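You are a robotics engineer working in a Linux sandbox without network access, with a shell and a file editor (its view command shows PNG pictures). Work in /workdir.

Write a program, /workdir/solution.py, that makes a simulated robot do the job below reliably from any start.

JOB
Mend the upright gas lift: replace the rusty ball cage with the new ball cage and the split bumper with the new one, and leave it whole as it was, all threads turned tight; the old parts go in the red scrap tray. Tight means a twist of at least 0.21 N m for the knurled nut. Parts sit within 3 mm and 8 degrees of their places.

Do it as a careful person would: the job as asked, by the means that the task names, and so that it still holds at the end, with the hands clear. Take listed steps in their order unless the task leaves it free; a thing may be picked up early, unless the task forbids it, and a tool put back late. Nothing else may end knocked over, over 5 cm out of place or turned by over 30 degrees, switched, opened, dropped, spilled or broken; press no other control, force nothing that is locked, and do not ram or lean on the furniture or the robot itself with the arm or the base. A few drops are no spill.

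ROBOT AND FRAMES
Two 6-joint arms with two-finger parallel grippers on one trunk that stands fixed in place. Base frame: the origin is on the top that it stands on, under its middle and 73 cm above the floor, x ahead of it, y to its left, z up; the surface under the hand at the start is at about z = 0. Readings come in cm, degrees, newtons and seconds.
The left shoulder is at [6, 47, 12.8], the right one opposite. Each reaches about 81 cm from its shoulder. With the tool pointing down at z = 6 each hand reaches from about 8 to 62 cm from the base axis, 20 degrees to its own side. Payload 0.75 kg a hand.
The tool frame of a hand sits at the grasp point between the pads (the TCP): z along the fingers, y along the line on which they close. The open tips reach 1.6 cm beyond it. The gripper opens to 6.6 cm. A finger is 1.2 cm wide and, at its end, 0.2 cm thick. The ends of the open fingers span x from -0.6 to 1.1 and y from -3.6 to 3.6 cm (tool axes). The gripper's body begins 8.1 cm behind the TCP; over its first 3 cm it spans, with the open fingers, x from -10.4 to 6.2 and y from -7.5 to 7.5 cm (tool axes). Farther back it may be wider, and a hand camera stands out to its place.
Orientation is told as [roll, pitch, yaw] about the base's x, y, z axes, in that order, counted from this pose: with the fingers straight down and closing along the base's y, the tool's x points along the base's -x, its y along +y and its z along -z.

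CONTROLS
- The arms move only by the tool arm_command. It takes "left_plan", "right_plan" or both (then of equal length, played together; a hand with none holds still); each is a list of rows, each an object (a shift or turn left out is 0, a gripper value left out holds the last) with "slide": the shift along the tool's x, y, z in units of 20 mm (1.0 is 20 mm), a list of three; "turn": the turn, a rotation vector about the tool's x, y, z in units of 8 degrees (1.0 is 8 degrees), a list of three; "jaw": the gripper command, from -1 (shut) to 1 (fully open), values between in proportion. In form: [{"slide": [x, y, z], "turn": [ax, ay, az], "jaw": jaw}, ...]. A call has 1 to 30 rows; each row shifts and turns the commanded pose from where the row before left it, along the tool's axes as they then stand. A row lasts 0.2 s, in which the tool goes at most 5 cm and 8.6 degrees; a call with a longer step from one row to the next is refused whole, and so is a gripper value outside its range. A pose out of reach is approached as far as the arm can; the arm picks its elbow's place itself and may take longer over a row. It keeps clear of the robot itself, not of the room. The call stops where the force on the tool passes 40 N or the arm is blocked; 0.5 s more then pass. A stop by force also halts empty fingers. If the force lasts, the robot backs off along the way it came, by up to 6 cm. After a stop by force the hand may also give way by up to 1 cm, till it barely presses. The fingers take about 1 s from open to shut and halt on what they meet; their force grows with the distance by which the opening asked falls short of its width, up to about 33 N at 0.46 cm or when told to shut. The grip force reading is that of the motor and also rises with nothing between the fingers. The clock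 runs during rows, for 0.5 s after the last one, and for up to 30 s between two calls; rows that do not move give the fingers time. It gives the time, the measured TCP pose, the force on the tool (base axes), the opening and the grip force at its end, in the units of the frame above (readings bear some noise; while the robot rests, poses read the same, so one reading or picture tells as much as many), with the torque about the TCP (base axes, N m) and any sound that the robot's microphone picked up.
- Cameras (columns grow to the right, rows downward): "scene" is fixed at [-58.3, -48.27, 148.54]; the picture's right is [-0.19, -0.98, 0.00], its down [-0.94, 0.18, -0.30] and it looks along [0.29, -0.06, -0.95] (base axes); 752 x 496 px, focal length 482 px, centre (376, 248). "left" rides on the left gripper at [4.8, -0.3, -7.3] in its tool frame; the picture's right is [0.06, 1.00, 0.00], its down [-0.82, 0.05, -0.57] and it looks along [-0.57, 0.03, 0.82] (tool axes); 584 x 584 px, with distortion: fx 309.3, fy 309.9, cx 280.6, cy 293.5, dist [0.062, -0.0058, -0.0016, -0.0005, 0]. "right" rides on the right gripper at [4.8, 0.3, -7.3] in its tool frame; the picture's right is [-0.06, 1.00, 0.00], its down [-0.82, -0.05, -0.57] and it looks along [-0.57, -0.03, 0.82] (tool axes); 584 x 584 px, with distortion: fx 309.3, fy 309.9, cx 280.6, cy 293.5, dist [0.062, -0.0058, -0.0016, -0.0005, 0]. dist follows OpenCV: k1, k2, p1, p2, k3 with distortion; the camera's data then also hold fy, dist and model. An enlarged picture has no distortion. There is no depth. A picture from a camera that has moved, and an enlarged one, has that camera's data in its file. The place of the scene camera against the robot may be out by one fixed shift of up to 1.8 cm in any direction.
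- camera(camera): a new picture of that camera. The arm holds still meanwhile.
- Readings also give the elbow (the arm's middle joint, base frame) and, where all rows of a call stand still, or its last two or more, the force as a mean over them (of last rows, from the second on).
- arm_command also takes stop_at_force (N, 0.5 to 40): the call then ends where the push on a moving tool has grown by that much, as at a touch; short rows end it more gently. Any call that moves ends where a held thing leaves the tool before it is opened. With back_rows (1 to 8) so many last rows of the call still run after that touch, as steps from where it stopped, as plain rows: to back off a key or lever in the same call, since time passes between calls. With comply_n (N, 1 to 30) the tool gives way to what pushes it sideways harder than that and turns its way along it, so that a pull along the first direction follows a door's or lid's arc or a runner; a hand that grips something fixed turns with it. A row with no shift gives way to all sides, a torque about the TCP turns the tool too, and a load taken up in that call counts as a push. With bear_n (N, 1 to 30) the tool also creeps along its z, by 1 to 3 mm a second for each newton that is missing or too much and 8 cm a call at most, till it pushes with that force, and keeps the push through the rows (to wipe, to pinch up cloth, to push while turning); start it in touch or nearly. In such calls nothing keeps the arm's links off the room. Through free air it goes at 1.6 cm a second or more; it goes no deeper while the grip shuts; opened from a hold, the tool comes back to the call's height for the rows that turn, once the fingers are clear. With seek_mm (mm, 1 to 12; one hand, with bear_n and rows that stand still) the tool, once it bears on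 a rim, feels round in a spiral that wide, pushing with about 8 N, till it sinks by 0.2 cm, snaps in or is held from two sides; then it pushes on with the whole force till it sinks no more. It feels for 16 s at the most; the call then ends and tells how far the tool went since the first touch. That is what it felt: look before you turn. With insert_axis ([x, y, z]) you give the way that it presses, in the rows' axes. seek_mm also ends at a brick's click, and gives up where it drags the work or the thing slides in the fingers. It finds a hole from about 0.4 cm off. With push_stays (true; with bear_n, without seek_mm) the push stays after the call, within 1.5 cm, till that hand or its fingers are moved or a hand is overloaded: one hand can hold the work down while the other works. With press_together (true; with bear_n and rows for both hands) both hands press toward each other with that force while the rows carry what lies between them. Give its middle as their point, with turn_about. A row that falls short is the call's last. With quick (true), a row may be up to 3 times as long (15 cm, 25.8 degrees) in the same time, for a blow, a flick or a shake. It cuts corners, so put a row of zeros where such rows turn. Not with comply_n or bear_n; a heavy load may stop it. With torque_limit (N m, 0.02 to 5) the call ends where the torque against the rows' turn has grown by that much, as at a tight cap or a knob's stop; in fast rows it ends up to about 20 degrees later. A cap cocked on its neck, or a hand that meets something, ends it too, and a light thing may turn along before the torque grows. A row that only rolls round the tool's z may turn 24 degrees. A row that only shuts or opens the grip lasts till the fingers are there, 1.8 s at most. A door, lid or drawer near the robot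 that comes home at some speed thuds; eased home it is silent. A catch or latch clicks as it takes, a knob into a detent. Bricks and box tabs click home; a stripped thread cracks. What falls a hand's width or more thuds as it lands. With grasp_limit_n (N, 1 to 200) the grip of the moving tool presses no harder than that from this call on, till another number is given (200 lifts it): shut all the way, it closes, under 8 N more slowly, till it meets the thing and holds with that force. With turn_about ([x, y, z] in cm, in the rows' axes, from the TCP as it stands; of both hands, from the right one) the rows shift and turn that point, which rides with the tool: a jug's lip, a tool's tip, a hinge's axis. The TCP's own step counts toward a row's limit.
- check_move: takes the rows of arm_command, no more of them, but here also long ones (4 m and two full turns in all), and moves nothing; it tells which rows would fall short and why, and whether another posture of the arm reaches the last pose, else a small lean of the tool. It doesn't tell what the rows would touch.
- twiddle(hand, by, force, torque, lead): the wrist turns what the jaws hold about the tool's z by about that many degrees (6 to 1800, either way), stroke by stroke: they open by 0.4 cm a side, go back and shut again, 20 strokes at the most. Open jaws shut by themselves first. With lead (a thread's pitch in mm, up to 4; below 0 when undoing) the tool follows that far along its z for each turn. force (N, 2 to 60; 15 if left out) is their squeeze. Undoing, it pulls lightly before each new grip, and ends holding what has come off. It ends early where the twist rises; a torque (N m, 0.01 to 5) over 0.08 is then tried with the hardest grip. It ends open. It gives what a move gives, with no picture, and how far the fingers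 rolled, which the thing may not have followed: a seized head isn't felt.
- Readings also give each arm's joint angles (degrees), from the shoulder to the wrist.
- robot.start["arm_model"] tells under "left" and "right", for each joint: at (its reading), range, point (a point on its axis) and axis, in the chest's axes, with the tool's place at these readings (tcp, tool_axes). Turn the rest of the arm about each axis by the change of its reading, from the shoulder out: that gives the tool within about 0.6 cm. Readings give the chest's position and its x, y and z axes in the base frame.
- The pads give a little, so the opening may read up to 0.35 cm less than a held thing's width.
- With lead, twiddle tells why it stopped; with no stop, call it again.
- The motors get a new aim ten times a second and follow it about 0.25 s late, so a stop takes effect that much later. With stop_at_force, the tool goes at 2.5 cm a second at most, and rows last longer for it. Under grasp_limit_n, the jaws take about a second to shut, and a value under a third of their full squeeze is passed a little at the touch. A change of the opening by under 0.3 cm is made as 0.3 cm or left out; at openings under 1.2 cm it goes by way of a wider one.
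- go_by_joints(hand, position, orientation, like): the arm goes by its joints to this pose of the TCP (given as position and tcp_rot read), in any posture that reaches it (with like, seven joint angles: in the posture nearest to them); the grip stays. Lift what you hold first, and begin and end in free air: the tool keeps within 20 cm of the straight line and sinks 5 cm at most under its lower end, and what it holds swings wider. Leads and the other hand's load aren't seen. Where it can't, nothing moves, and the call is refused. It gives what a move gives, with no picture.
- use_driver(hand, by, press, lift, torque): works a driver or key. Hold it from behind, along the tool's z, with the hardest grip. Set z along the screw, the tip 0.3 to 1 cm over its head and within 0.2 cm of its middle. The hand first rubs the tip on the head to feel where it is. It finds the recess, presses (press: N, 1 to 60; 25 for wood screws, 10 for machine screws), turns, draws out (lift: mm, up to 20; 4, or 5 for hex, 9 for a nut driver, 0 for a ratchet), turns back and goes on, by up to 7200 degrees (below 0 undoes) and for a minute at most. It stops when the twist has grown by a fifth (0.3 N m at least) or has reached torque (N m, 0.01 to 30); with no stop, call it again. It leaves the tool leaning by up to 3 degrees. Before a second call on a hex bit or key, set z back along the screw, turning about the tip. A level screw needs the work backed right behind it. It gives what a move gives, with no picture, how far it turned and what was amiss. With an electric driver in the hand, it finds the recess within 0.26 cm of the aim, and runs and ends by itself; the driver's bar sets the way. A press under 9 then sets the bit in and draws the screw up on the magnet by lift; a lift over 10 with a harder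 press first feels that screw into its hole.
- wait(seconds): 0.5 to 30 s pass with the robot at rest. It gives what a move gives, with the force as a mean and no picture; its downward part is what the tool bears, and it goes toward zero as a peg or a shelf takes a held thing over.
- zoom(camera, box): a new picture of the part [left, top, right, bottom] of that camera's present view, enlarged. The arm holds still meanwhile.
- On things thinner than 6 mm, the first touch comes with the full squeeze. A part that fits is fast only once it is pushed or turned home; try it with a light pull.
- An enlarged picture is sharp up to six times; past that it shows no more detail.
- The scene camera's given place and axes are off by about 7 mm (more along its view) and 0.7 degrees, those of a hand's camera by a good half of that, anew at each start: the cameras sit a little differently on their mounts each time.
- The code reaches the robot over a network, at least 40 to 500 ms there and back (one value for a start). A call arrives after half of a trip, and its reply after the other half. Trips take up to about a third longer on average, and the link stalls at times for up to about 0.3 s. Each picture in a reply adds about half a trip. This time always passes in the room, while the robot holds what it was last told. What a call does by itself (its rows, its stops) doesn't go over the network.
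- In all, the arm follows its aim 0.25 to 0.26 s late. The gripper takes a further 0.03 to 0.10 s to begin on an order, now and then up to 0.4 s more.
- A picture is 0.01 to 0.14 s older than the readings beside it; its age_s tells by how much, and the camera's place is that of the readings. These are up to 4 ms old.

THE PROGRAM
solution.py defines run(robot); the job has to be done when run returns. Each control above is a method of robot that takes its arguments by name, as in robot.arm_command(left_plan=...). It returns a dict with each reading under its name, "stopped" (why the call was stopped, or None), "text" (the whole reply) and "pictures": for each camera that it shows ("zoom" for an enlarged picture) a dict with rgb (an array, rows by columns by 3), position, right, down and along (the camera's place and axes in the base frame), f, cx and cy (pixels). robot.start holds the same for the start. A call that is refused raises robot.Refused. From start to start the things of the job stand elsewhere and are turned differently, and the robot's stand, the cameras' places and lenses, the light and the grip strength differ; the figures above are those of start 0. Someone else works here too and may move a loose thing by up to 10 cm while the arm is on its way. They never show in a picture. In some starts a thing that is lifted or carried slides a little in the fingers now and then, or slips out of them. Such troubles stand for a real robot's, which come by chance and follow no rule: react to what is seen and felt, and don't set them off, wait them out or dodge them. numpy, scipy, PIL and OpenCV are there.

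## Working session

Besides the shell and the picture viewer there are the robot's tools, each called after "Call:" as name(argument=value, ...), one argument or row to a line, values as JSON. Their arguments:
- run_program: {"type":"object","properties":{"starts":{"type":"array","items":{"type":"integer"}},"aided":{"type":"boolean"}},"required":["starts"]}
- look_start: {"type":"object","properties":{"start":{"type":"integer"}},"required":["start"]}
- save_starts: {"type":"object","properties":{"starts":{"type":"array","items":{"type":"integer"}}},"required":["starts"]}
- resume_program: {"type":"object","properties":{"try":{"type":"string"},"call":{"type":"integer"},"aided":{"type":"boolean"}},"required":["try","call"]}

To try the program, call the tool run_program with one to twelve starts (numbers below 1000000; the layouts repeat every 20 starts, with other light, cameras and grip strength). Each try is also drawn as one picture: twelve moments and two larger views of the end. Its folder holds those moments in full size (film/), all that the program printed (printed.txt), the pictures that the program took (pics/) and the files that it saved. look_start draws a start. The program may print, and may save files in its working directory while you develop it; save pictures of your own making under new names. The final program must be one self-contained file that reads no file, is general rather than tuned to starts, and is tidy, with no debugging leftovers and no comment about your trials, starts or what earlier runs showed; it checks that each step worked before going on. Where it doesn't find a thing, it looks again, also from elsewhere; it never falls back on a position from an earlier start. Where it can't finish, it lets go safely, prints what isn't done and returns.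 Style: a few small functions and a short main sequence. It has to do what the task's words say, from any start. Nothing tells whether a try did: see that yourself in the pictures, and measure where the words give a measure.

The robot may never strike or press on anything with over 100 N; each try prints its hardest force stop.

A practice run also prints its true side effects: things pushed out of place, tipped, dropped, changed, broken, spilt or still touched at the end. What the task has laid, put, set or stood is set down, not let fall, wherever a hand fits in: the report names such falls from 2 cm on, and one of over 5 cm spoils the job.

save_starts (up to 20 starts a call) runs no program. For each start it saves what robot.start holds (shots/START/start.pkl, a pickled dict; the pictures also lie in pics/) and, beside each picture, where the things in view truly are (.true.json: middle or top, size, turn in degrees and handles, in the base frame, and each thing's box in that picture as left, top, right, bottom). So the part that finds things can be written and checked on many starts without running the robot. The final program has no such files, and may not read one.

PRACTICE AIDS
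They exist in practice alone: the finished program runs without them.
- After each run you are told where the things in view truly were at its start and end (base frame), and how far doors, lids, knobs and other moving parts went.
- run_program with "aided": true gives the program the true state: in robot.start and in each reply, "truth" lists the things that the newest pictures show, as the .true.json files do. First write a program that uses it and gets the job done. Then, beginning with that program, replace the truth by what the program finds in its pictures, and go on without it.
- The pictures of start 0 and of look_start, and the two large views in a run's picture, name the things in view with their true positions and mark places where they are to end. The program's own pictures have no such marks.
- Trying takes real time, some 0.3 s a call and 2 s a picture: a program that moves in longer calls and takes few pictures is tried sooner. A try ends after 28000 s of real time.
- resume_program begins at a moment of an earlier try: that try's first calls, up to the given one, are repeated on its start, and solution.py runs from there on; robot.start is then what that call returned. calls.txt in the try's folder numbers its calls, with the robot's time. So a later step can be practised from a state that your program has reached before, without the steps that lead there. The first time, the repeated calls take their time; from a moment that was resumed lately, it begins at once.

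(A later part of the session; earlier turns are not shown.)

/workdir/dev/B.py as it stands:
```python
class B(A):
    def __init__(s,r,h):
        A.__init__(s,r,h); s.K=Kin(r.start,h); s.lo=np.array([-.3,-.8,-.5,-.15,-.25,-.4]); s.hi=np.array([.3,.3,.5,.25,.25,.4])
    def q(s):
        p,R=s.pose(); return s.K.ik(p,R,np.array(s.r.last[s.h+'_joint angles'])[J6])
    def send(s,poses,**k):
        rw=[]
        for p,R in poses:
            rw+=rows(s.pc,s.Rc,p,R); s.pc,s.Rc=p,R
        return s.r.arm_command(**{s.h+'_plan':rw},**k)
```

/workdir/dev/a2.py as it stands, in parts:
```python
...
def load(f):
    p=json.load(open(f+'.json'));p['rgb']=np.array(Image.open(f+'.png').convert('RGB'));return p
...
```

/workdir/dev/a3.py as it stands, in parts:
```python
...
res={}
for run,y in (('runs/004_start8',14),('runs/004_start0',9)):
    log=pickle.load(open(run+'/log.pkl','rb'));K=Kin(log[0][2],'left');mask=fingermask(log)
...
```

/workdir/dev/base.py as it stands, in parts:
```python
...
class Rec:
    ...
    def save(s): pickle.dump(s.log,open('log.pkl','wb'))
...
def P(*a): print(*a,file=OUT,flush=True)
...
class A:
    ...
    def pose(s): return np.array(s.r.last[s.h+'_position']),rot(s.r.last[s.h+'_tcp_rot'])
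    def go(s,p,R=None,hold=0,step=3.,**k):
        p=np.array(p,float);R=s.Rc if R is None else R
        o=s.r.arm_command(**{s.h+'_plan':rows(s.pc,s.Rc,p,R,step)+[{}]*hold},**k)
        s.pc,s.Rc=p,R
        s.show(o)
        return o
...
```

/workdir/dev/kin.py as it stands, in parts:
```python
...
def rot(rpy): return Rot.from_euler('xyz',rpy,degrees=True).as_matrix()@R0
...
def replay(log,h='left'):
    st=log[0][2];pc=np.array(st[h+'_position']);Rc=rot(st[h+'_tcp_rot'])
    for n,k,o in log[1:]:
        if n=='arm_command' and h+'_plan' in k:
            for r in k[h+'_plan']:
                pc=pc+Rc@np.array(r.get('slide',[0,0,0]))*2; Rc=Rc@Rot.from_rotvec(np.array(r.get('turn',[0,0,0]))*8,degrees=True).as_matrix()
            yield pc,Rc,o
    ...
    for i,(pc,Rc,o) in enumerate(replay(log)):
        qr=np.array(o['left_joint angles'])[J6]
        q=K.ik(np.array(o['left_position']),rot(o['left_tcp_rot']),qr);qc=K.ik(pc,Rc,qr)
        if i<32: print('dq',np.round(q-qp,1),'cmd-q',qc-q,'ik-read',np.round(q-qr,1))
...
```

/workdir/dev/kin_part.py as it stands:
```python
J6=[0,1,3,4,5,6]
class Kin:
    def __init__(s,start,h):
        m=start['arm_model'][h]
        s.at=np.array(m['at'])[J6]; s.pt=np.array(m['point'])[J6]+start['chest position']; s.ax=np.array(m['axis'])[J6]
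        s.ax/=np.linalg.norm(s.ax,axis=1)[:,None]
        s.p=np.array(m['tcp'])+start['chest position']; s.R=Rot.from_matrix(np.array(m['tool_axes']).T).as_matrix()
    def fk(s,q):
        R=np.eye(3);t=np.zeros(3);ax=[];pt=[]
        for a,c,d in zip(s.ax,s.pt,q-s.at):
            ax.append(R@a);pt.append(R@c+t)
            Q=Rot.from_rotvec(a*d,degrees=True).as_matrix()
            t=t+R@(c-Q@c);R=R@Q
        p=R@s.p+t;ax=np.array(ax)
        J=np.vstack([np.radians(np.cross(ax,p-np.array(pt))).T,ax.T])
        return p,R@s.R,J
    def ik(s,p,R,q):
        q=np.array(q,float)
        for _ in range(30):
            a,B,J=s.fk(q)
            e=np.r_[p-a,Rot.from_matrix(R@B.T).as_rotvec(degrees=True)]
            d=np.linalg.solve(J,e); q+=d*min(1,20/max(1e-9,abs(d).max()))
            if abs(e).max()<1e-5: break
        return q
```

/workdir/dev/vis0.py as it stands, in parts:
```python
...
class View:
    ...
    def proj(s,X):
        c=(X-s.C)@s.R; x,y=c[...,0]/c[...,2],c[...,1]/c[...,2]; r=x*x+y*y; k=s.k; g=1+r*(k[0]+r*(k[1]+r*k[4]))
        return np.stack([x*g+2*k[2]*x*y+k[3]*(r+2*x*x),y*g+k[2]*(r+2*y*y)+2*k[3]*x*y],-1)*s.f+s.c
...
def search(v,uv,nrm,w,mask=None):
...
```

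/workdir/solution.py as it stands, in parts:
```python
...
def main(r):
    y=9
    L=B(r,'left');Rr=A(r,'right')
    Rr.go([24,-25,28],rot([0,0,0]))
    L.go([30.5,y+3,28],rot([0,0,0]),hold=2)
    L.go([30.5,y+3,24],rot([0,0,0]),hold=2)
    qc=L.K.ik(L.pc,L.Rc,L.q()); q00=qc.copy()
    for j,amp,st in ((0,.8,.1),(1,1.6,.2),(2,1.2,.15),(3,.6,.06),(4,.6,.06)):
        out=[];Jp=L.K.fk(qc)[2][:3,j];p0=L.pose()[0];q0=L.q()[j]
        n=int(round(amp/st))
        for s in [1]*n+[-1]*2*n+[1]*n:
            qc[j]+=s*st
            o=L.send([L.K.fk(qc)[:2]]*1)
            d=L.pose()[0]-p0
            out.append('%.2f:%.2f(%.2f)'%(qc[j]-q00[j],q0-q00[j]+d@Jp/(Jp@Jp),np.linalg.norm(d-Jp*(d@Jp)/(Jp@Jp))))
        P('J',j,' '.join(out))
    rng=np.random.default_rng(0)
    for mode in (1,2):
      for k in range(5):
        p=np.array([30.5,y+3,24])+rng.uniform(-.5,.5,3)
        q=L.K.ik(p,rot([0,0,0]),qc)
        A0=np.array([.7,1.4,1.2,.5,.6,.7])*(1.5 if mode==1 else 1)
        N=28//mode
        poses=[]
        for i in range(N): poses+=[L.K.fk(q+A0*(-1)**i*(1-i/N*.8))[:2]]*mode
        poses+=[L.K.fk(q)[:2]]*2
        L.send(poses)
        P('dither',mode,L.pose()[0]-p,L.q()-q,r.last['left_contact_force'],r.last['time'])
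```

```bash
cd /workdir; d=$(ls -d runs/* | tail -1); sed 's/  */ /g' $d/out.txt | tail -n +4
```

```text
J 0 0.10:-0.26(0.07) 0.20:-0.17(0.10) 0.30:-0.04(0.11) 0.40:0.13(0.10) 0.50:0.22(0.08) 0.60:0.30(0.15) 0.70:0.30(0.15) 0.80:0.44(0.21) 0.70:0.44(0.24) 0.60:0.45(0.16) 0.50:0.45(0.16) 0.40:0.45(0.16) 0.30:0.45(0.16) 0.20:0.45(0.16) 0.10:0.45(0.16) 0.00:0.37(0.31) -0.10:0.28(0.24) -0.20:0.21(0.25) -0.30:0.13(0.26) -0.40:-0.03(0.26) -0.50:-0.07(0.19) -0.60:-0.20(0.17) -0.70:-0.25(0.24) -0.80:-0.40(0.25) -0.70:-0.40(0.25) -0.60:-0.40(0.25) -0.50:-0.40(0.25) -0.40:-0.40(0.25) -0.30:-0.40(0.25) -0.20:-0.40(0.25) -0.10:-0.39(0.40) 0.00:-0.34(0.25)
J 1 0.20:0.57(0.06) 0.40:0.59(0.06) 0.60:0.54(0.06) 0.80:0.58(0.06) 1.00:0.68(0.04) 1.20:1.24(0.17) 1.40:1.25(0.16) 1.60:1.28(0.07) 1.40:1.28(0.07) 1.20:1.27(0.11) 1.00:1.30(0.06) 0.80:1.32(0.12) 0.60:1.23(0.22) 0.40:1.25(0.18) 0.20:1.24(0.22) 0.00:0.84(0.12) -0.20:0.77(0.20) -0.40:0.62(0.19) -0.60:0.29(0.13) -0.80:0.28(0.18) -1.00:-0.07(0.16) -1.20:-0.24(0.16) -1.40:-0.35(0.19) -1.60:-0.65(0.17) -1.40:-0.69(0.14) -1.20:-0.71(0.09) -1.00:-0.72(0.11) -0.80:-0.68(0.09) -0.60:-0.68(0.20) -0.40:-0.66(0.20) -0.20:-0.65(0.12) 0.00:-0.35(0.12)
J 2 0.15:0.04(0.10) 0.30:0.12(0.19) 0.45:0.15(0.24) 0.60:0.44(0.31) 0.75:0.84(0.28) 0.90:0.86(0.27) 1.05:0.94(0.25) 1.20:1.15(0.25) 1.05:1.21(0.23) 0.90:1.21(0.13) 0.75:1.11(0.11) 0.60:0.90(0.09) 0.45:0.80(0.20) 0.30:0.80(0.19) 0.15:0.78(0.20) 0.00:0.78(0.20) -0.15:0.54(0.29) -0.30:0.50(0.29) -0.45:-0.06(0.18) -0.60:-0.38(0.10) -0.75:-0.50(0.25) -0.90:-0.49(0.24) -1.05:-0.67(0.23) -1.20:-0.66(0.23) -1.05:-0.71(0.27) -0.90:-0.49(0.37) -0.75:-0.43(0.39) -0.60:-0.23(0.19) -0.45:-0.24(0.20) -0.30:-0.33(0.26) -0.15:0.06(0.38) 0.00:0.08(0.29)
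J 3 0.06:-0.08(0.00) 0.12:-0.09(0.06) 0.18:-0.07(0.06) 0.24:-0.07(0.06) 0.30:-0.07(0.06) 0.36:-0.07(0.06) 0.42:0.20(0.11) 0.48:0.21(0.12) 0.54:0.21(0.12) 0.60:0.21(0.12) 0.54:0.21(0.12) 0.48:0.21(0.12) 0.42:0.21(0.12) 0.36:0.21(0.12) 0.30:0.22(0.07) 0.24:0.19(0.06) 0.18:0.22(0.07) 0.12:0.22(0.07) 0.06:0.19(0.06) -0.00:0.19(0.06) -0.06:0.19(0.06) -0.12:0.22(0.07) -0.18:-0.07(0.15) -0.24:-0.07(0.15) -0.30:-0.08(0.14) -0.36:-0.07(0.11) -0.42:-0.07(0.11) -0.48:-0.70(0.03) -0.54:-0.72(0.04) -0.60:-0.72(0.04) -0.54:-0.72(0.04) -0.48:-0.72(0.04) -0.42:-0.51(0.03) -0.36:-0.47(0.03) -0.30:-0.46(0.02) -0.24:-0.46(0.02) -0.18:-0.46(0.02) -0.12:-0.46(0.02) -0.06:-0.48(0.02) -0.00:-0.32(0.02)
J 4 0.06:0.07(0.01) 0.12:0.07(0.01) 0.18:0.07(0.01) 0.24:0.10(0.02) 0.30:0.16(0.05) 0.36:0.22(0.09) 0.42:0.22(0.10) 0.48:0.95(0.09) 0.54:0.97(0.08) 0.60:0.84(0.09) 0.54:0.84(0.09) 0.48:0.84(0.09) 0.42:0.84(0.09) 0.36:0.84(0.09) 0.30:0.84(0.09) 0.24:0.84(0.09) 0.18:0.84(0.09) 0.12:0.76(0.08) 0.06:0.44(0.11) 0.00:0.53(0.18) -0.06:0.57(0.18) -0.12:0.57(0.18) -0.18:0.62(0.10) -0.24:0.46(0.10) -0.30:0.07(0.18) -0.36:0.01(0.19) -0.42:-0.01(0.18) -0.48:-0.01(0.18) -0.54:-0.01(0.18) -0.60:-0.49(0.08) -0.54:-0.69(0.07) -0.48:-0.69(0.07) -0.42:-0.25(0.08) -0.36:-0.31(0.09) -0.30:-0.33(0.07) -0.24:-0.33(0.07) -0.18:-0.32(0.11) -0.12:-0.22(0.11) -0.06:-0.22(0.11) 0.00:-0.18(0.12)
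```

```bash
cd /workdir; cat > dev/a4.py <<'EOF'
import sys; sys.path.insert(0,'dev')
from kin import *
log=pickle.load(open('runs/006_start0/log.pkl','rb'));st=log[0][2];K=Kin(st,'left')
q0=None
for i,(pc,Rc,o) in enumerate(replay(log)):
    qr=np.array(o['left_joint angles'])[J6]
    qc=K.ik(pc,Rc,qr)
    if i==1:q0=qc
    if 1<=i<14 or 138<=i<156: print(i,qc-q0,qr,o['left_position'],o['left_tcp_rot'],o['left_contact_force'],o['left_moment'])
EOF
python3 dev/a4.py | sed 's/  */ /g'
cat > dev/e3.py <<'EOF'
def main(r):
    y=9
    L=B(r,'left');Rr=A(r,'right')
    Rr.go([24,-25,28],rot([0,0,0]))
    L.go([30.5,y+3,28],rot([0,0,0]),hold=2)
    L.go([30.5,y+3,24],rot([0,0,0]),hold=2)
    qc=L.K.ik(L.pc,L.Rc,L.q())
    rng=np.random.default_rng(0)
    for mode,N,g,floor in ((1,26,1.5,.2),(2,13,1,.2),(1,12,1.5,.2),(1,26,3,.1),(1,12,1,.5)):
      E=[]
      for k in range(8):
        p=np.array([30.5,y+3,24])+rng.uniform(-.5,.5,3)
        q=L.K.ik(p,rot([0,0,0]),qc)
        A0=np.array([.7,1.2,1.0,.6,.6,.7])*g
        poses=[]
        for i in range(N): poses+=[L.K.fk(q+A0*(-1)**i*(1-i/N*(1-floor)))[:2]]*mode
        poses+=[L.K.fk(q)[:2]]*2
        L.send(poses)
        E.append(np.r_[L.pose()[0]-p,L.q()-q])
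      P('dither',mode,N,g,np.mean(E,0),np.std(E,0),r.last['time'])
    for k in range(6):
        o=r.wait(seconds=1);P(L.pose()[0])
    for k in range(6):
        L.send([(L.pc,L.Rc)]);P(L.pose()[0])
EOF
cat dev/base.py dev/kin_part.py dev/B.py dev/e3.py | sed 's/rw+=rows(s.pc,s.Rc,p,R)/rw+=rows(s.pc,s.Rc,p,R,5,8.5)/' > solution.py
```

```text
1 [0. 0. 0. 0. 0. 0.] [54.7 14.9 68.8 0. 96.8 54.8] [30.89, 11.82, 23.53] [0.5, 0.3, 0.1] [7.9, -8.8, 4.0] [0.07, 0.06, -0.1]
2 [ 0.1 -0. 0. 0. -0. -0. ] [54.7 14.7 69.1 0. 96.8 54.8] [30.85, 11.87, 23.56] [0.4, 0.3, 0.1] [6.7, -8.9, 3.6] [0.08, 0.07, -0.09]
3 [ 0.2 -0. 0. 0. -0. -0. ] [54.8 14.7 69.3 0. 96.5 54.8] [30.78, 11.85, 23.48] [0.4, 0.3, 0.0] [7.5, -9.8, 4.3] [0.06, 0.06, -0.13]
4 [ 0.3 -0. 0. 0. -0. -0. ] [54.9 14.7 69.3 0. 96.5 54.9] [30.7, 11.8, 23.47] [0.4, 0.3, 0.0] [7.2, -9.9, 3.5] [0.03, 0.02, -0.12]
5 [ 0.4 -0. 0. 0. -0. 0. ] [55.2 14.7 69.3 -0.2 96.5 54.9] [30.6, 11.72, 23.47] [0.6, 0.1, -0.3] [7.3, -8.9, 2.4] [-0.03, 0.03, -0.08]
6 [ 0.5 -0. 0. -0. -0. -0. ] [55.3 14.7 69.3 -0.2 96.5 54.9] [30.55, 11.67, 23.49] [0.6, 0.1, -0.4] [6.9, -8.2, 3.6] [-0.07, 0.05, -0.1]
7 [ 0.6 -0. 0. 0. -0. -0. ] [55.4 14.5 69.5 -0.2 96.5 54.9] [30.46, 11.7, 23.51] [0.6, 0.1, -0.4] [8.0, -9.4, 2.5] [0.02, 0.07, -0.11]
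8 [ 0.7 -0. 0. 0. -0. -0. ] [55.4 14.5 69.5 -0.2 96.5 54.9] [30.46, 11.7, 23.5] [0.6, 0.1, -0.4] [6.9, -8.7, 3.1] [0.02, 0.13, -0.13]
9 [ 0.8 0. 0. 0. -0. -0. ] [55.5 14.6 69.5 0. 96.7 54.9] [30.34, 11.69, 23.49] [0.6, 0.4, -0.5] [4.1, -5.5, 1.6] [-0.03, -0.15, 0.03]
10 [ 0.7 0. -0. -0. -0. -0. ] [55.5 14.6 69.5 0. 96.8 54.9] [30.32, 11.71, 23.5] [0.7, 0.4, -0.5] [2.0, -2.0, -2.8] [-0.03, -0.07, 0.13]
11 [ 0.6 -0. 0. 0. -0. -0. ] [55.5 14.5 69.5 0. 96.6 54.9] [30.36, 11.64, 23.49] [0.5, 0.3, -0.5] [6.1, -8.2, 2.2] [0.06, 0.04, -0.06]
12 [ 0.5 -0. 0. 0. -0. -0. ] [55.5 14.5 69.5 0. 96.6 54.9] [30.36, 11.64, 23.49] [0.5, 0.3, -0.5] [5.4, -8.0, 2.9] [0.05, 0.05, -0.02]
13 [ 0.4 -0. 0. -0. -0. -0. ] [55.5 14.5 69.5 0. 96.5 54.9] [30.36, 11.64, 23.51] [0.4, 0.2, -0.5] [6.7, -10.0, 2.9] [0.08, 0.04, 0.04]
138 [-0. -0. 0. 0. 0.06 -0. ] [54.9 13.9 69.4 -0.3 96.7 55. ] [30.72, 12.06, 24.06] [0.2, -0.3, 0.2] [1.5, -1.6, -0.2] [0.01, -0.13, -0.1]
139 [ 0. -0. 0. -0. 0.12 -0. ] [54.9 13.9 69.4 -0.3 96.7 55. ] [30.72, 12.06, 24.06] [0.2, -0.3, 0.2] [1.5, -0.4, 0.2] [0.0, -0.13, -0.1]
140 [-0. -0. 0. 0. 0.18 -0. ] [54.9 13.9 69.4 -0.3 96.7 55. ] [30.72, 12.06, 24.06] [0.2, -0.3, 0.2] [1.5, -1.2, 0.2] [-0.02, -0.12, -0.04]
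141 [-0. -0. 0. 0. 0.24 -0. ] [54.9 13.9 69.4 -0.3 96.7 55. ] [30.72, 12.07, 24.04] [0.2, -0.3, 0.2] [4.2, -5.9, 3.0] [0.07, -0.06, -0.04]
142 [-0. -0. 0. 0. 0.3 -0. ] [54.9 13.9 69.5 -0.3 96.7 55. ] [30.71, 12.09, 24.01] [0.2, -0.3, 0.2] [4.8, -5.5, 3.6] [0.1, -0.02, -0.12]
143 [ 0. -0. 0. 0. 0.36 0. ] [54.9 13.9 69.5 -0.3 96.7 55. ] [30.7, 12.11, 23.97] [0.2, -0.3, 0.2] [4.5, -5.2, 3.5] [0.08, -0.02, -0.17]
144 [ 0. -0. 0. 0. 0.42 0. ] [54.9 13.9 69.5 -0.2 96.7 55. ] [30.66, 12.08, 23.97] [0.2, -0.1, 0.2] [4.1, -4.9, 3.7] [0.0, -0.1, -0.04]
145 [ 0. -0. 0. 0. 0.48 0. ] [54.9 13.9 69.5 -0.1 97.4 55. ] [30.49, 12.27, 24.02] [0.7, 0.3, 0.1] [-2.0, 4.8, -3.2] [-0.04, -0.07, -0.04]
146 [-0. -0. 0. 0. 0.54 -0. ] [54.9 13.9 69.5 -0.1 97.4 55. ] [30.49, 12.28, 24.02] [0.7, 0.3, 0.1] [-2.3, 5.7, -3.4] [-0.06, -0.02, -0.05]
147 [-0. -0. 0. 0. 0.6 -0. ] [54.9 13.9 69.5 -0.1 97.3 55. ] [30.51, 12.24, 24.02] [0.6, 0.2, 0.1] [2.6, -2.4, 2.7] [0.08, 0.09, -0.04]
148 [-0. -0. 0. 0. 0.54 -0. ] [54.9 13.9 69.5 -0.1 97.3 55. ] [30.51, 12.24, 24.02] [0.6, 0.2, 0.1] [1.4, -1.2, 1.5] [0.02, 0.07, -0.07]
149 [-0. -0. 0. 0. 0.48 -0. ] [54.9 13.9 69.5 -0.1 97.3 55. ] [30.51, 12.24, 24.02] [0.6, 0.2, 0.1] [-3.4, 5.4, -3.3] [-0.09, -0.03, -0.08]
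150 [-0. -0. 0. 0. 0.42 -0. ] [54.9 13.9 69.5 -0.1 97.3 55. ] [30.51, 12.24, 24.02] [0.6, 0.2, 0.1] [-4.0, 5.2, -2.9] [-0.03, -0.02, -0.05]
151 [-0. -0. 0. 0. 0.36 -0. ] [54.9 13.9 69.5 -0.1 97.3 55. ] [30.51, 12.24, 24.02] [0.6, 0.2, 0.1] [-2.7, 5.2, -4.6] [-0.08, -0.05, -0.09]
152 [-0. -0. 0. 0. 0.3 -0. ] [54.9 13.9 69.5 -0.1 97.3 55. ] [30.51, 12.24, 24.02] [0.6, 0.2, 0.1] [-0.5, 2.6, -0.5] [-0.03, 0.01, -0.09]
153 [ 0. -0. 0. 0. 0.24 0. ] [54.9 13.9 69.5 -0.1 97.3 55. ] [30.51, 12.24, 24.02] [0.6, 0.2, 0.1] [-0.9, 3.0, -1.1] [-0.04, 0.0, -0.1]
154 [-0. -0. 0. 0. 0.18 -0. ] [54.9 13.9 69.5 -0.1 97.3 55. ] [30.51, 12.24, 24.02] [0.6, 0.2, 0.1] [-1.5, 2.9, -0.8] [-0.04, -0.01, -0.1]
155 [-0. -0. 0. 0. 0.12 -0. ] [54.9 13.9 69.5 -0.1 97.2 55. ] [30.53, 12.22, 24.02] [0.5, 0.2, 0.1] [0.4, 0.4, 1.5] [0.03, 0.08, -0.07]
```

Call:
run_program(
  starts=[0],
  aided=true,
)

```text
start 0: the program crashed; ended at 131 s after 28 calls; force stops 0; side effects: none; picture: runs/007_start0/film.png
truly, at the start (base frame, cm): new bumper middle [26.5, -11.0, 2.9], turned -90.0 degrees; new ball cage middle [26.5, -4.0, 2.4], turned -90.0 degrees; outer tube middle [30.5, 9.0, 12.6], turned -90.0 degrees; knurled nut middle [30.5, 9.0, 18.6], turned -90.0 degrees; red scrap tray top [38.5, -10.0, 1.6], turned -90.0 degrees; piston stand middle [30.5, 9.0, 10.3], turned -90.0 degrees; repair kit board middle [33.5, 9.0, 1.4], turned -90.0 degrees; red scrap tray middle [38.5, -10.0, 2.7], turned -90.0 degrees; gas lift leaflet middle [61.3, 7.7, 13.3], turned -88.0 degrees
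truly, at the end (base frame, cm): new bumper middle [26.5, -11.0, 2.9], turned -90.0 degrees; new ball cage middle [26.5, -4.0, 2.4], turned -90.0 degrees; outer tube middle [30.5, 9.0, 12.6], turned -90.0 degrees; knurled nut middle [30.5, 9.0, 18.6], turned -90.0 degrees; red scrap tray top [38.5, -10.0, 1.6], turned -90.0 degrees; piston stand middle [30.5, 9.0, 10.3], turned -90.0 degrees; repair kit board middle [33.5, 9.0, 1.4], turned -90.0 degrees; red scrap tray middle [38.5, -10.0, 2.7], turned -90.0 degrees; gas lift leaflet middle [61.3, 7.7, 13.3], turned -88.0 degrees
Traceback (most recent call last):
  File "solution.py", line 44, in run
    try: main(r)
         ~~~~^^^
  File "solution.py", line 97, in main
    L.send(poses)
    ~~~~~~^^^^^^^
  File "solution.py", line 79, in send
    return s.r.arm_command(**{s.h+'_plan':rw},**k)
           ~~~~~~~~~~~~~~~^^^^^^^^^^^^^^^^^^^^^^^^
  File "solution.py", line 19, in f
    o=getattr(s.r,n)(**k); s.log.append((n,k,o))
Refused: the rows must be a list of 1 to 30 entries
```

```bash
cd /workdir; d=$(ls -d runs/* | tail -1); sed 's/  */ /g' $d/out.txt | tail -n +4
```

```text
dither 1 26 1.5 [ 0.05 -0.01 -0.14 0.01 0.17 0.03 -0.1 -0.04 -0. ] [0.1 0.04 0.16 0.1 0.25 0.27 0.07 0.2 0.11] 53.9
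dither 2 13 1 [ 0.03 -0.02 -0.34 0.01 0.25 0.3 -0.07 -0.21 0.12] [0.09 0.07 0.09 0.11 0.18 0.29 0.08 0.26 0.09] 103.3
dither 1 12 1.5 [ 0.03 -0.1 -0.25 0.15 0.26 0.11 -0.24 -0.23 0.17] [0.13 0.1 0.15 0.18 0.17 0.41 0.09 0.26 0.23] 130.4
```

```bash
cd /workdir; cat > dev/a5.py <<'EOF'
import sys; sys.path.insert(0,'dev')
from vis0 import *
from kin import *
from PIL import Image
# finger outlines at several openings, in tool axes through the nominal camera
log=pickle.load(open('runs/004_start8/log.pkl','rb'))
ims=[]
for n,k,o in log:
    if 'left_position' in o: last=o
    if n=='camera': ims.append((last,o['pictures']['left']))
out=[]
for last,p in ims[-4:]:
    print(last['left_finger_gap'])
    im=np.clip((p['rgb'][190:400,60:460]/255.)**.6*255,0,255).astype(np.uint8)
    out.append(cv2.resize(im,None,fx=2.4,fy=2.4,interpolation=cv2.INTER_CUBIC))
Image.fromarray(np.vstack([np.hstack(out[:2]),np.hstack(out[2:])])).save('m.png')
# corners from the 40 start pictures
def corners(rgb):
    g=cv2.GaussianBlur(rgb.max(2).astype(np.float32),(0,0),.7)
    return g
res=[]
for s in range(20):
    d=pickle.load(open(f'shots/{s}/start.pkl','rb'))
    for h in('left','right'):
        v=View(d['pictures'][h]);R=rot(d[h+'_tcp_rot']);c=R.T@(v.C-d[h+'_position'])
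        if s<2: print(h,c,(R.T@v.R).T.round(3).tolist())
EOF
python3 dev/a5.py
```

```text
3.3
1.7
0.0
6.6
left [ 4.77 -0.25 -7.31] [[0.059, 0.998, -0.001], [-0.816, 0.047, -0.576], [-0.575, 0.035, 0.818]]
right [ 4.77  0.26 -7.22] [[-0.06, 0.998, -0.002], [-0.816, -0.05, -0.576], [-0.575, -0.033, 0.818]]
left [ 4.78 -0.23 -7.32] [[0.06, 0.998, -0.001], [-0.816, 0.049, -0.577], [-0.575, 0.036, 0.817]]
right [ 4.76  0.25 -7.22] [[-0.059, 0.998, -0.002], [-0.815, -0.049, -0.577], [-0.576, -0.033, 0.817]]
```

View /workdir/m.png

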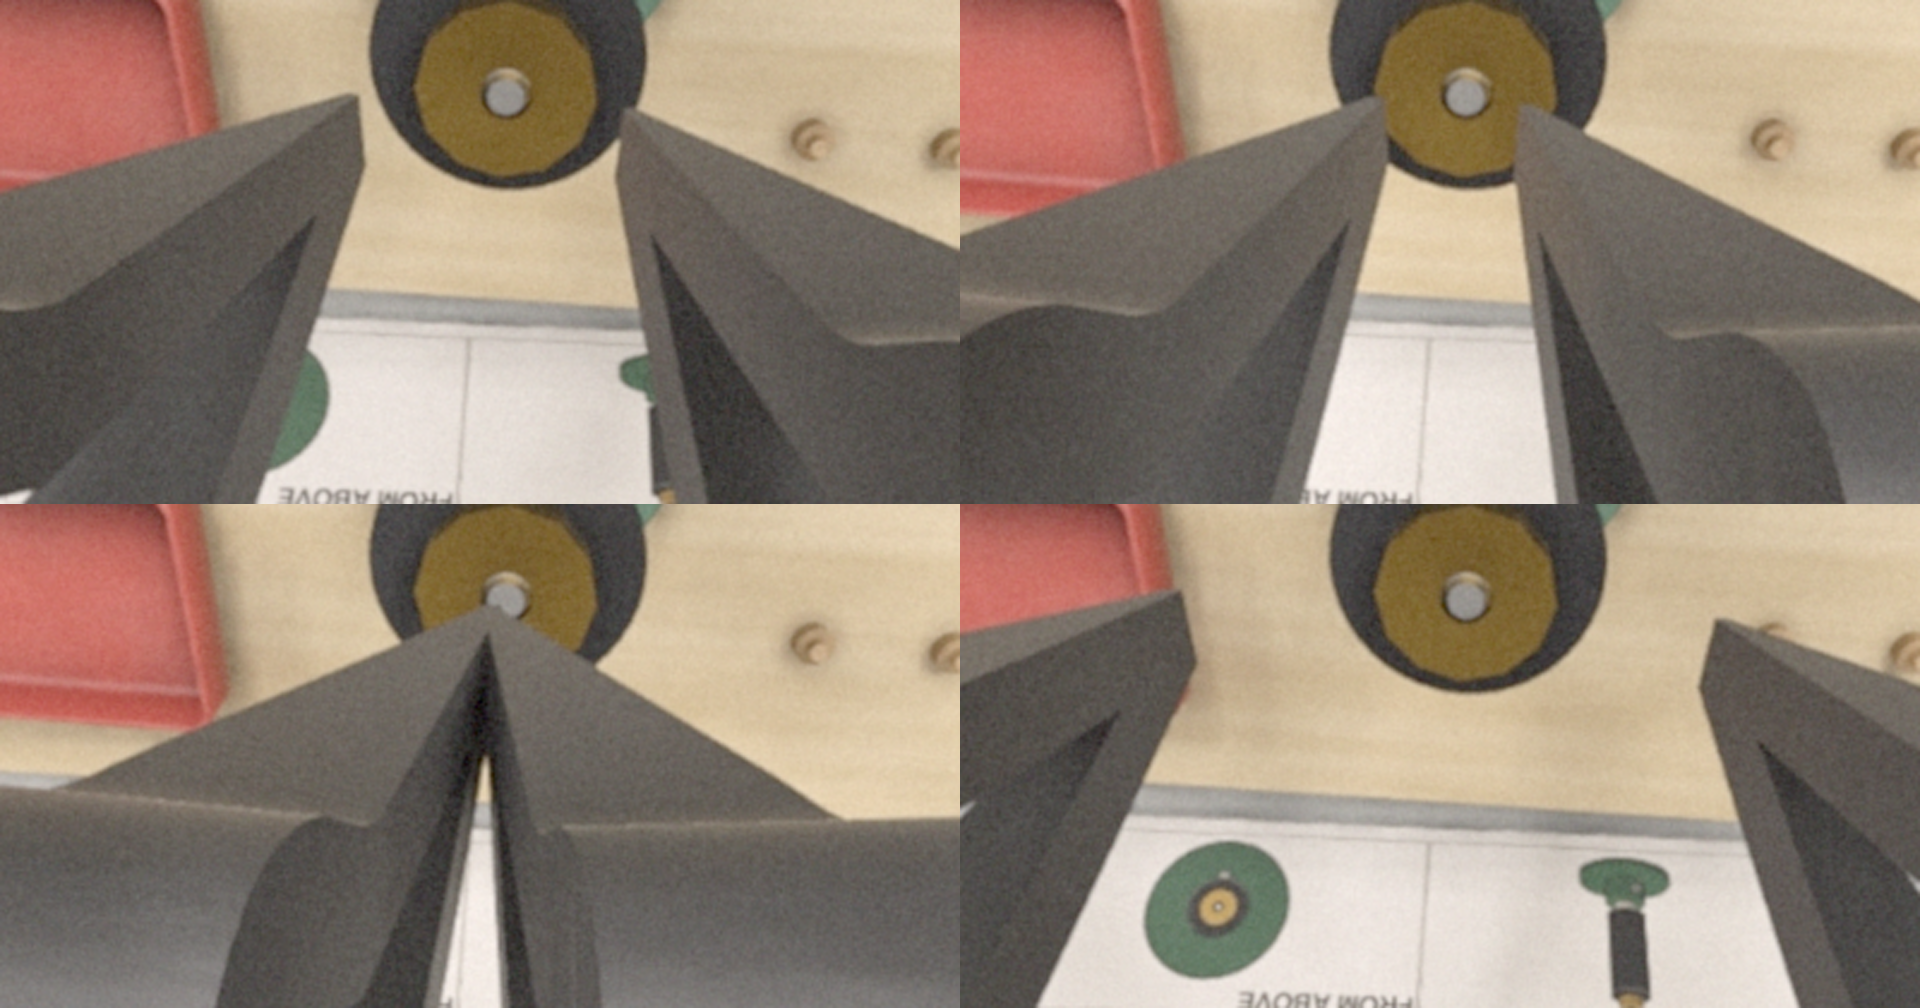

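```bash
cd /workdir; cat > dev/a6.py <<'EOF'
import sys; sys.path.insert(0,'dev')
from vis0 import *
from kin import *
from PIL import Image
from scipy.optimize import least_squares
def model(m,gap):
    # A: outer edge, B: tip edge, C: far inner edge ; m = xn,xf,ytip_outer, dAx,dAy, dCx,dCy, dyB
    P=[];T=[]
    for sg in(1,-1):
        a0=np.array([m[0],gap/2+m[2],1.6]);da=np.array([m[3],m[4],-1.])
        b0=np.array([m[0],gap/2+m[7],1.6]);b1=np.array([m[1],gap/2+m[7],1.6]);dc=np.array([m[5],m[6],-1.])
        for o,d,ts in((a0,da,np.linspace(.15,1.5,25)),(b0,b1-b0,np.linspace(.15,.85,15)),(b1,dc,np.linspace(.15,1.5,25))):
            P.append((o+ts[:,None]*d)*[1,sg,1]);T.append(np.tile(d*[1,sg,1],(len(ts),1)))
    return np.vstack(P),np.vstack(T)
V=[]
def toolview(p,st,h,gam=1.):
    v=View(p);R=rot(st[h+'_tcp_rot']);v.C=R.T@(v.C-st[h+'_position']);v.R=R.T@v.R
    v.img=cv2.GaussianBlur((v.rgb.astype(np.float32)/255)**gam,(0,0),.7);return v
for s in range(20):
    d=pickle.load(open(f'shots/{s}/start.pkl','rb'))
    for h in('left','right'): V.append([toolview(d['pictures'][h],d,h),d[h+'_finger_gap'],len(V)])
for run,idx in(('runs/004_start8',16),('runs/004_start0',0)):
    log=pickle.load(open(run+'/log.pkl','rb'));ims=[]
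    for n,k,o in log:
        if 'left_position' in o: last=o
        if n=='camera': ims.append((last,o['pictures']['left']))
    for last,p in (ims[-4],ims[-1],ims[15]): V.append([toolview(p,last,'left'),last['left_finger_gap'],idx])
m=np.array([.55,-.55,.2,.42,.52,-.12,.05,0]);X=np.zeros((40,3))
# coarse: darkest-inside search
def coarse(v,gap):
    P,T=model(m,gap);g=v.img.max(2);best=None
    G=np.array([(a,b,c) for a in np.arange(-1.2,1.21,.1) for b in np.arange(-1.2,1.21,.1) for c in np.arange(-1.2,1.21,.2)])
    uv=v.proj(P);t=v.proj(P+.01*T)-uv;t/=np.linalg.norm(t,axis=1)[:,None];n=np.c_[t[:,1],-t[:,0]]
    inn=v.proj(np.array([[0,4.2,.5],[0,-4.2,.5]])).repeat(len(P)//2,0);n*=np.sign(((uv-inn)*n).sum(1))[:,None]
    U=v.proj(P[None]-G[:,None]);f=lambda q:cv2.remap(g,q[...,0].astype(np.float32),q[...,1].astype(np.float32),1)
    return G[np.argmax(np.clip(f(U+3*n)-f(U-3*n),-.2,.2).sum(1))]
for v,gap,i in V[:40]: X[i]=coarse(v,gap)
for w in(8,5,3,2):
    obs=[]
    for v,gap,i in V:
        P,T=model(m,gap);P=P-X[i];uv=v.proj(P);t=v.proj(P+.01*T)-uv;t/=np.linalg.norm(t,axis=1)[:,None];n=np.c_[t[:,1],-t[:,0]]
        off,g,ok=search(v,uv,n,w);obs.append((uv+n*off[:,None],n,ok&(g>.03)))
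    def f(z):
        mm=np.r_[z[:7],0];XX=z[7:].reshape(40,3);r=[]
        for (v,gap,i),(tg,n,ok) in zip(V,obs): r.append(((v.proj(model(mm,gap)[0]-XX[i])-tg)*n).sum(1)*ok)
        return np.r_[np.concatenate(r),XX.ravel()/.4*.3]
    o=least_squares(f,np.r_[m[:7],X.ravel()],loss='soft_l1',f_scale=.4,max_nfev=12);m=np.r_[o.x[:7],0];X=o.x[7:].reshape(40,3)
    print(w,m.round(3).tolist(),np.median(abs(o.fun)),X.mean(0),X.std(0),X[::2].mean(0),X[1::2].mean(0))
print('start8',X[16],'start0',X[0]);print(abs(X).max(0))
for (v,gap,i),(tg,n,ok) in list(zip(V,obs))[36:]:
    r=((v.proj(model(m,gap)[0]-X[i])-tg)*n).sum(1)
    print(gap,[round(float(np.median(x)),2) for x in np.split(r,[25,40,65,90,105])])
EOF
time python3 dev/a6.py
```

```text
8 [0.67, -0.363, 0.227, 0.167, 0.516, -0.346, 0.109, 0.0] 0.26372858239761365 [-0.2  -0.05  0.09] [0.4  0.21 0.43] [-0.22 -0.04  0.15] [-0.18 -0.06  0.04]
5 [0.686, -0.236, 0.423, 0.199, 0.454, -0.395, 0.119, 0.0] 0.22519145123804257 [-0.12 -0.05  0.06] [0.4  0.21 0.44] [-0.14 -0.04  0.12] [-0.1  -0.06  0.01]
3 [0.813, -0.121, 0.389, 0.192, 0.473, -0.396, 0.118, 0.0] 0.23775988118105418 [-0.   -0.05  0.06] [0.4  0.21 0.43] [-0.03 -0.04  0.12] [ 0.02 -0.06  0.01]
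2 [0.815, -0.121, 0.383, 0.191, 0.476, -0.396, 0.118, 0.0] 0.24123269233445802 [-0.   -0.05  0.06] [0.4  0.21 0.44] [-0.03 -0.04  0.12] [ 0.02 -0.06  0.01]
start8 [-0.06  0.47  0.29] start0 [ 0.56  0.03 -0.48]
[1.07 0.47 0.75]
6.61 [0.54, -0.16, 0.04, 0.68, -0.44, 0.03]
6.61 [-0.28, 0.3, -0.07, -0.81, -0.21, 0.31]
6.61 [0.75, -0.45, 0.05, 0.6, -0.52, 0.05]
6.61 [-1.32, 0.34, -0.03, -0.55, 0.41, -0.06]
3.3 [0.11, 0.24, 0.06, -0.02, 0.4, 0.08]
6.6 [-1.15, 0.42, -0.52, 0.13, 0.18, 0.04]
6.6 [-0.51, 0.58, -0.06, -0.24, 0.55, 0.02]
3.3 [0.66, -0.56, -0.3, 0.55, -1.1, -0.35]
6.6 [1.36, -0.0, 0.56, 1.16, -0.33, 0.74]
6.6 [0.85, -0.55, -0.12, 1.34, -0.86, 0.12]
real	0m30.286s
user	0m33.173s
sys	0m0.:00s
```

```bash
cd /workdir; sed -i 's/gam=1\./gam=2.2/; s/np.clip(f(U+3\*n)-f(U-3\*n),-.2,.2)/np.clip(f(U+3*n)-f(U-3*n),-.1,.1)/; s/ok&(g>.03)/ok\&(g>.015)/; s/^m=np.array.*/m=np.array([.815,-.12,.38,.19,.476,-.396,.118,0]);X=np.zeros((40,3))/' dev/a6.py; python3 dev/a6.py
```

```text
8 [0.789, -0.156, 0.386, 0.191, 0.479, -0.381, 0.111, 0.0] 0.2268383375941543 [-0.03 -0.05  0.04] [0.4  0.21 0.44] [-0.05 -0.04  0.1 ] [-0.   -0.06 -0.01]
5 [0.814, -0.134, 0.378, 0.194, 0.467, -0.377, 0.109, 0.0] 0.2305526056316779 [-0.   -0.05  0.04] [0.4  0.21 0.44] [-0.03 -0.04  0.1 ] [ 0.02 -0.06 -0.01]
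3 [0.816, -0.134, 0.376, 0.192, 0.472, -0.377, 0.109, 0.0] 0.2252735351058043 [-0.   -0.05  0.04] [0.4  0.21 0.44] [-0.03 -0.04  0.1 ] [ 0.02 -0.06 -0.01]
2 [0.817, -0.134, 0.37, 0.19, 0.478, -0.378, 0.11, 0.0] 0.21978834578106415 [-0.   -0.05  0.04] [0.4  0.21 0.44] [-0.03 -0.04  0.1 ] [ 0.02 -0.06 -0.01]
start8 [-0.05  0.47  0.25] start0 [ 0.56  0.03 -0.5 ]
[1.06 0.47 0.75]
6.61 [0.18, -0.16, 0.04, 0.61, -0.08, 0.01]
6.61 [-0.27, 0.17, -0.04, -0.7, -0.31, 0.35]
6.61 [0.58, -0.4, 0.07, 0.7, -0.47, 0.04]
6.61 [-1.04, 0.33, -0.03, -0.53, 0.52, -0.1]
3.3 [0.08, 0.36, 0.08, -0.05, 0.25, 0.01]
6.6 [-1.29, 0.42, -0.46, 0.31, 0.26, -0.02]
6.6 [-0.54, 0.56, -0.04, -0.42, 0.62, 0.0]
3.3 [0.45, -0.45, -0.26, 0.35, -0.69, -0.39]
6.6 [1.03, 0.02, 0.56, 1.29, -0.17, 0.69]
6.6 [0.63, -0.5, -0.16, 1.48, -0.87, 0.09]
```

```bash
cd /workdir; cat >> dev/a6.py <<'EOF'
print('free rotation')
for (v,gap,i),(tg,n,ok) in list(zip(V,obs))[30:]:
    C,R=v.C.copy(),v.R.copy()
    def f(z):
        v.C=C+z[:3];v.R=Rot.from_rotvec(z[3:6],degrees=True).as_matrix()@R
        return np.r_[((v.proj(model(m,gap)[0])-tg)*n).sum(1)*ok,z[3:]*.1]
    o=least_squares(f,np.r_[X[i],0,0,0],loss='soft_l1',f_scale=.4)
    print(gap,X[i],o.x,[round(float(np.median(x)),2) for x in np.split(o.fun[:-3],[25,40,65,90,105])],o.fun[:25:4])
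    v.C,v.R=C,R
out=[]
for k in (39,44):
    v,gap,i=V[k]
    u=v.proj(model(m,gap)[0]-X[i]);c=v.proj(np.array([0.3,3.3,1.6])-X[i]).astype(int)
    im=cv2.resize(v.rgb[c[1]-40:c[1]+70,c[0]-30:c[0]+80],None,fx=7,fy=7,interpolation=cv2.INTER_CUBIC)
    for p in (u-[c[0]-30,c[1]-40]+.5)*7: cv2.circle(im,(int(p[0]),int(p[1])),2,(255,0,0),-1)
    out.append(im)
Image.fromarray(np.hstack(out)).save('m.png')
EOF
python3 dev/a6.py | sed -n '/free/,$p' | sed 's/  */ /g'
```

```text
free rotation
6.59 [-0.39 -0.02 0.64] [-0.38 -0.25 0.68 -0.77 -0.24 -1.12] [0.01, -0.04, -0.01, -0.01, -0.0, 0.01] [ 0.12 0.06 0.17 -0.13 -0.04 -0.04 0.01]
6.59 [-0.1 0.23 -0.39] [-0.13 0.24 -0.41 -0.04 0.19 0.14] [-0.03, -0.04, 0.05, 0.08, 0.12, -0.05] [ 0.13 -0.03 -0.16 0.13 -0.04 -0.03 -0.06]
6.6 [ 0.5 -0.24 0.09] [ 0.49 -0.28 0.09 -0.29 0.1 0.04] [0.08, 0.16, -0.11, -0.05, -0.15, 0.06] [-0.11 0.11 0.04 0.18 -0.1 0. -0.05]
6.6 [0.16 0.01 0.53] [ 0.17 0.07 0.54 0.09 -0.05 0.41] [0.05, 0.06, -0.06, -0.03, -0.05, 0.11] [ 0.1 -0.23 0.09 0.05 0.12 0.14 -0.19]
6.6 [ 0.25 -0.14 0.68] [ 0.26 -0.15 0.69 0.01 -0.03 -0.14] [0.1, 0.15, -0.12, -0.1, -0.15, 0.09] [ 0.15 -0.06 0.18 0.11 0.13 -0.02 0.31]
6.6 [-0.12 0.21 0.74] [-0.12 0.27 0.74 0.32 0. 0.18] [0.01, 0.01, -0.02, -0.0, 0.0, 0.02] [ 0.01 0.06 -0.14 -0.03 -0.12 0.15 0.33]
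6.61 [-0.31 0.03 0.27] [-0.32 -0.01 0.26 -0.07 0.05 -0.23] [-0.04, -0.05, 0.03, 0.0, 0.0, -0.02] [-0.09 -0.1 0.04 0.07 -0.18 0.1 0.07]
6.61 [ 0.34 -0.1 -0.69] [ 0.36 0.07 -0.67 0.64 -0.16 0.56] [0.07, 0.11, -0.08, -0.11, -0.49, 0.35] [ 0.08 -0.08 0.18 -0.08 0.23 -0.01 -0.12]
6.61 [ 0.02 0.08 -0.12] [ 0.09 0.06 -0.09 0.1 -0.53 -0.28] [-0.01, -0.0, 0.0, 0.0, -0.02, -0.05] [ 0.08 -0.16 -0.1 0.21 -0.1 0.19 -0.21]
6.61 [-0.57 -0.18 0.27] [-0.59 -0.11 0.26 0.19 0.12 0.42] [-0.06, -0.11, 0.13, 0.03, 0.13, -0.07] [-0.16 -0.06 -0. 0.28 0.07 -0.06 -0.14]
3.3 [-0.05 0.47 0.25] [-0.02 0.41 0.26 -0.36 -0.19 -0.14] [0.02, 0.0, -0.03, 0.02, 0.08, -0.09] [ 0.02 0.03 0.17 0.13 -0.1 0.02 -0. ]
6.6 [-0.05 0.47 0.25] [-0.08 0.43 0.24 -0.35 0.07 0.08] [0.0, 0.06, -0.05, 0.12, 0.11, -0.06] [-0.38 0.35 0.02 -0.08 0.14 0.19 -0.04]
6.6 [-0.05 0.47 0.25] [-0.04 0.43 0.26 -0.42 -0.07 0.08] [0.04, 0.01, -0.04, 0.0, 0.03, -0.04] [-0.31 0.06 -0.04 -0.19 0.05 0. -0.09]
3.3 [ 0.56 0.03 -0.5 ] [ 0.58 -0.08 -0.55 0. -0.04 -0.88] [0.07, 0.17, -0.15, 0.0, 0.0, 0.02] [ 0.05 0.15 -0.02 0.13 -0.02 0.47 0. ]
6.6 [ 0.56 0.03 -0.5 ] [ 0.51 0. -0.53 0.11 0.31 -0.49] [0.08, 0.06, -0.07, 0.03, -0.03, 0.04] [-0.04 0.37 0.16 0.07 0.36 -1.86 0.01]
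6.6 [ 0.56 0.03 -0.5 ] [ 0.55 -0.07 -0.51 -0.08 -0.02 -0.65] [0.04, 0.12, -0.04, 0.0, 0.01, -0.01] [-0.02 -0.04 0.22 -0.01 0.05 0.08 0.05]
```

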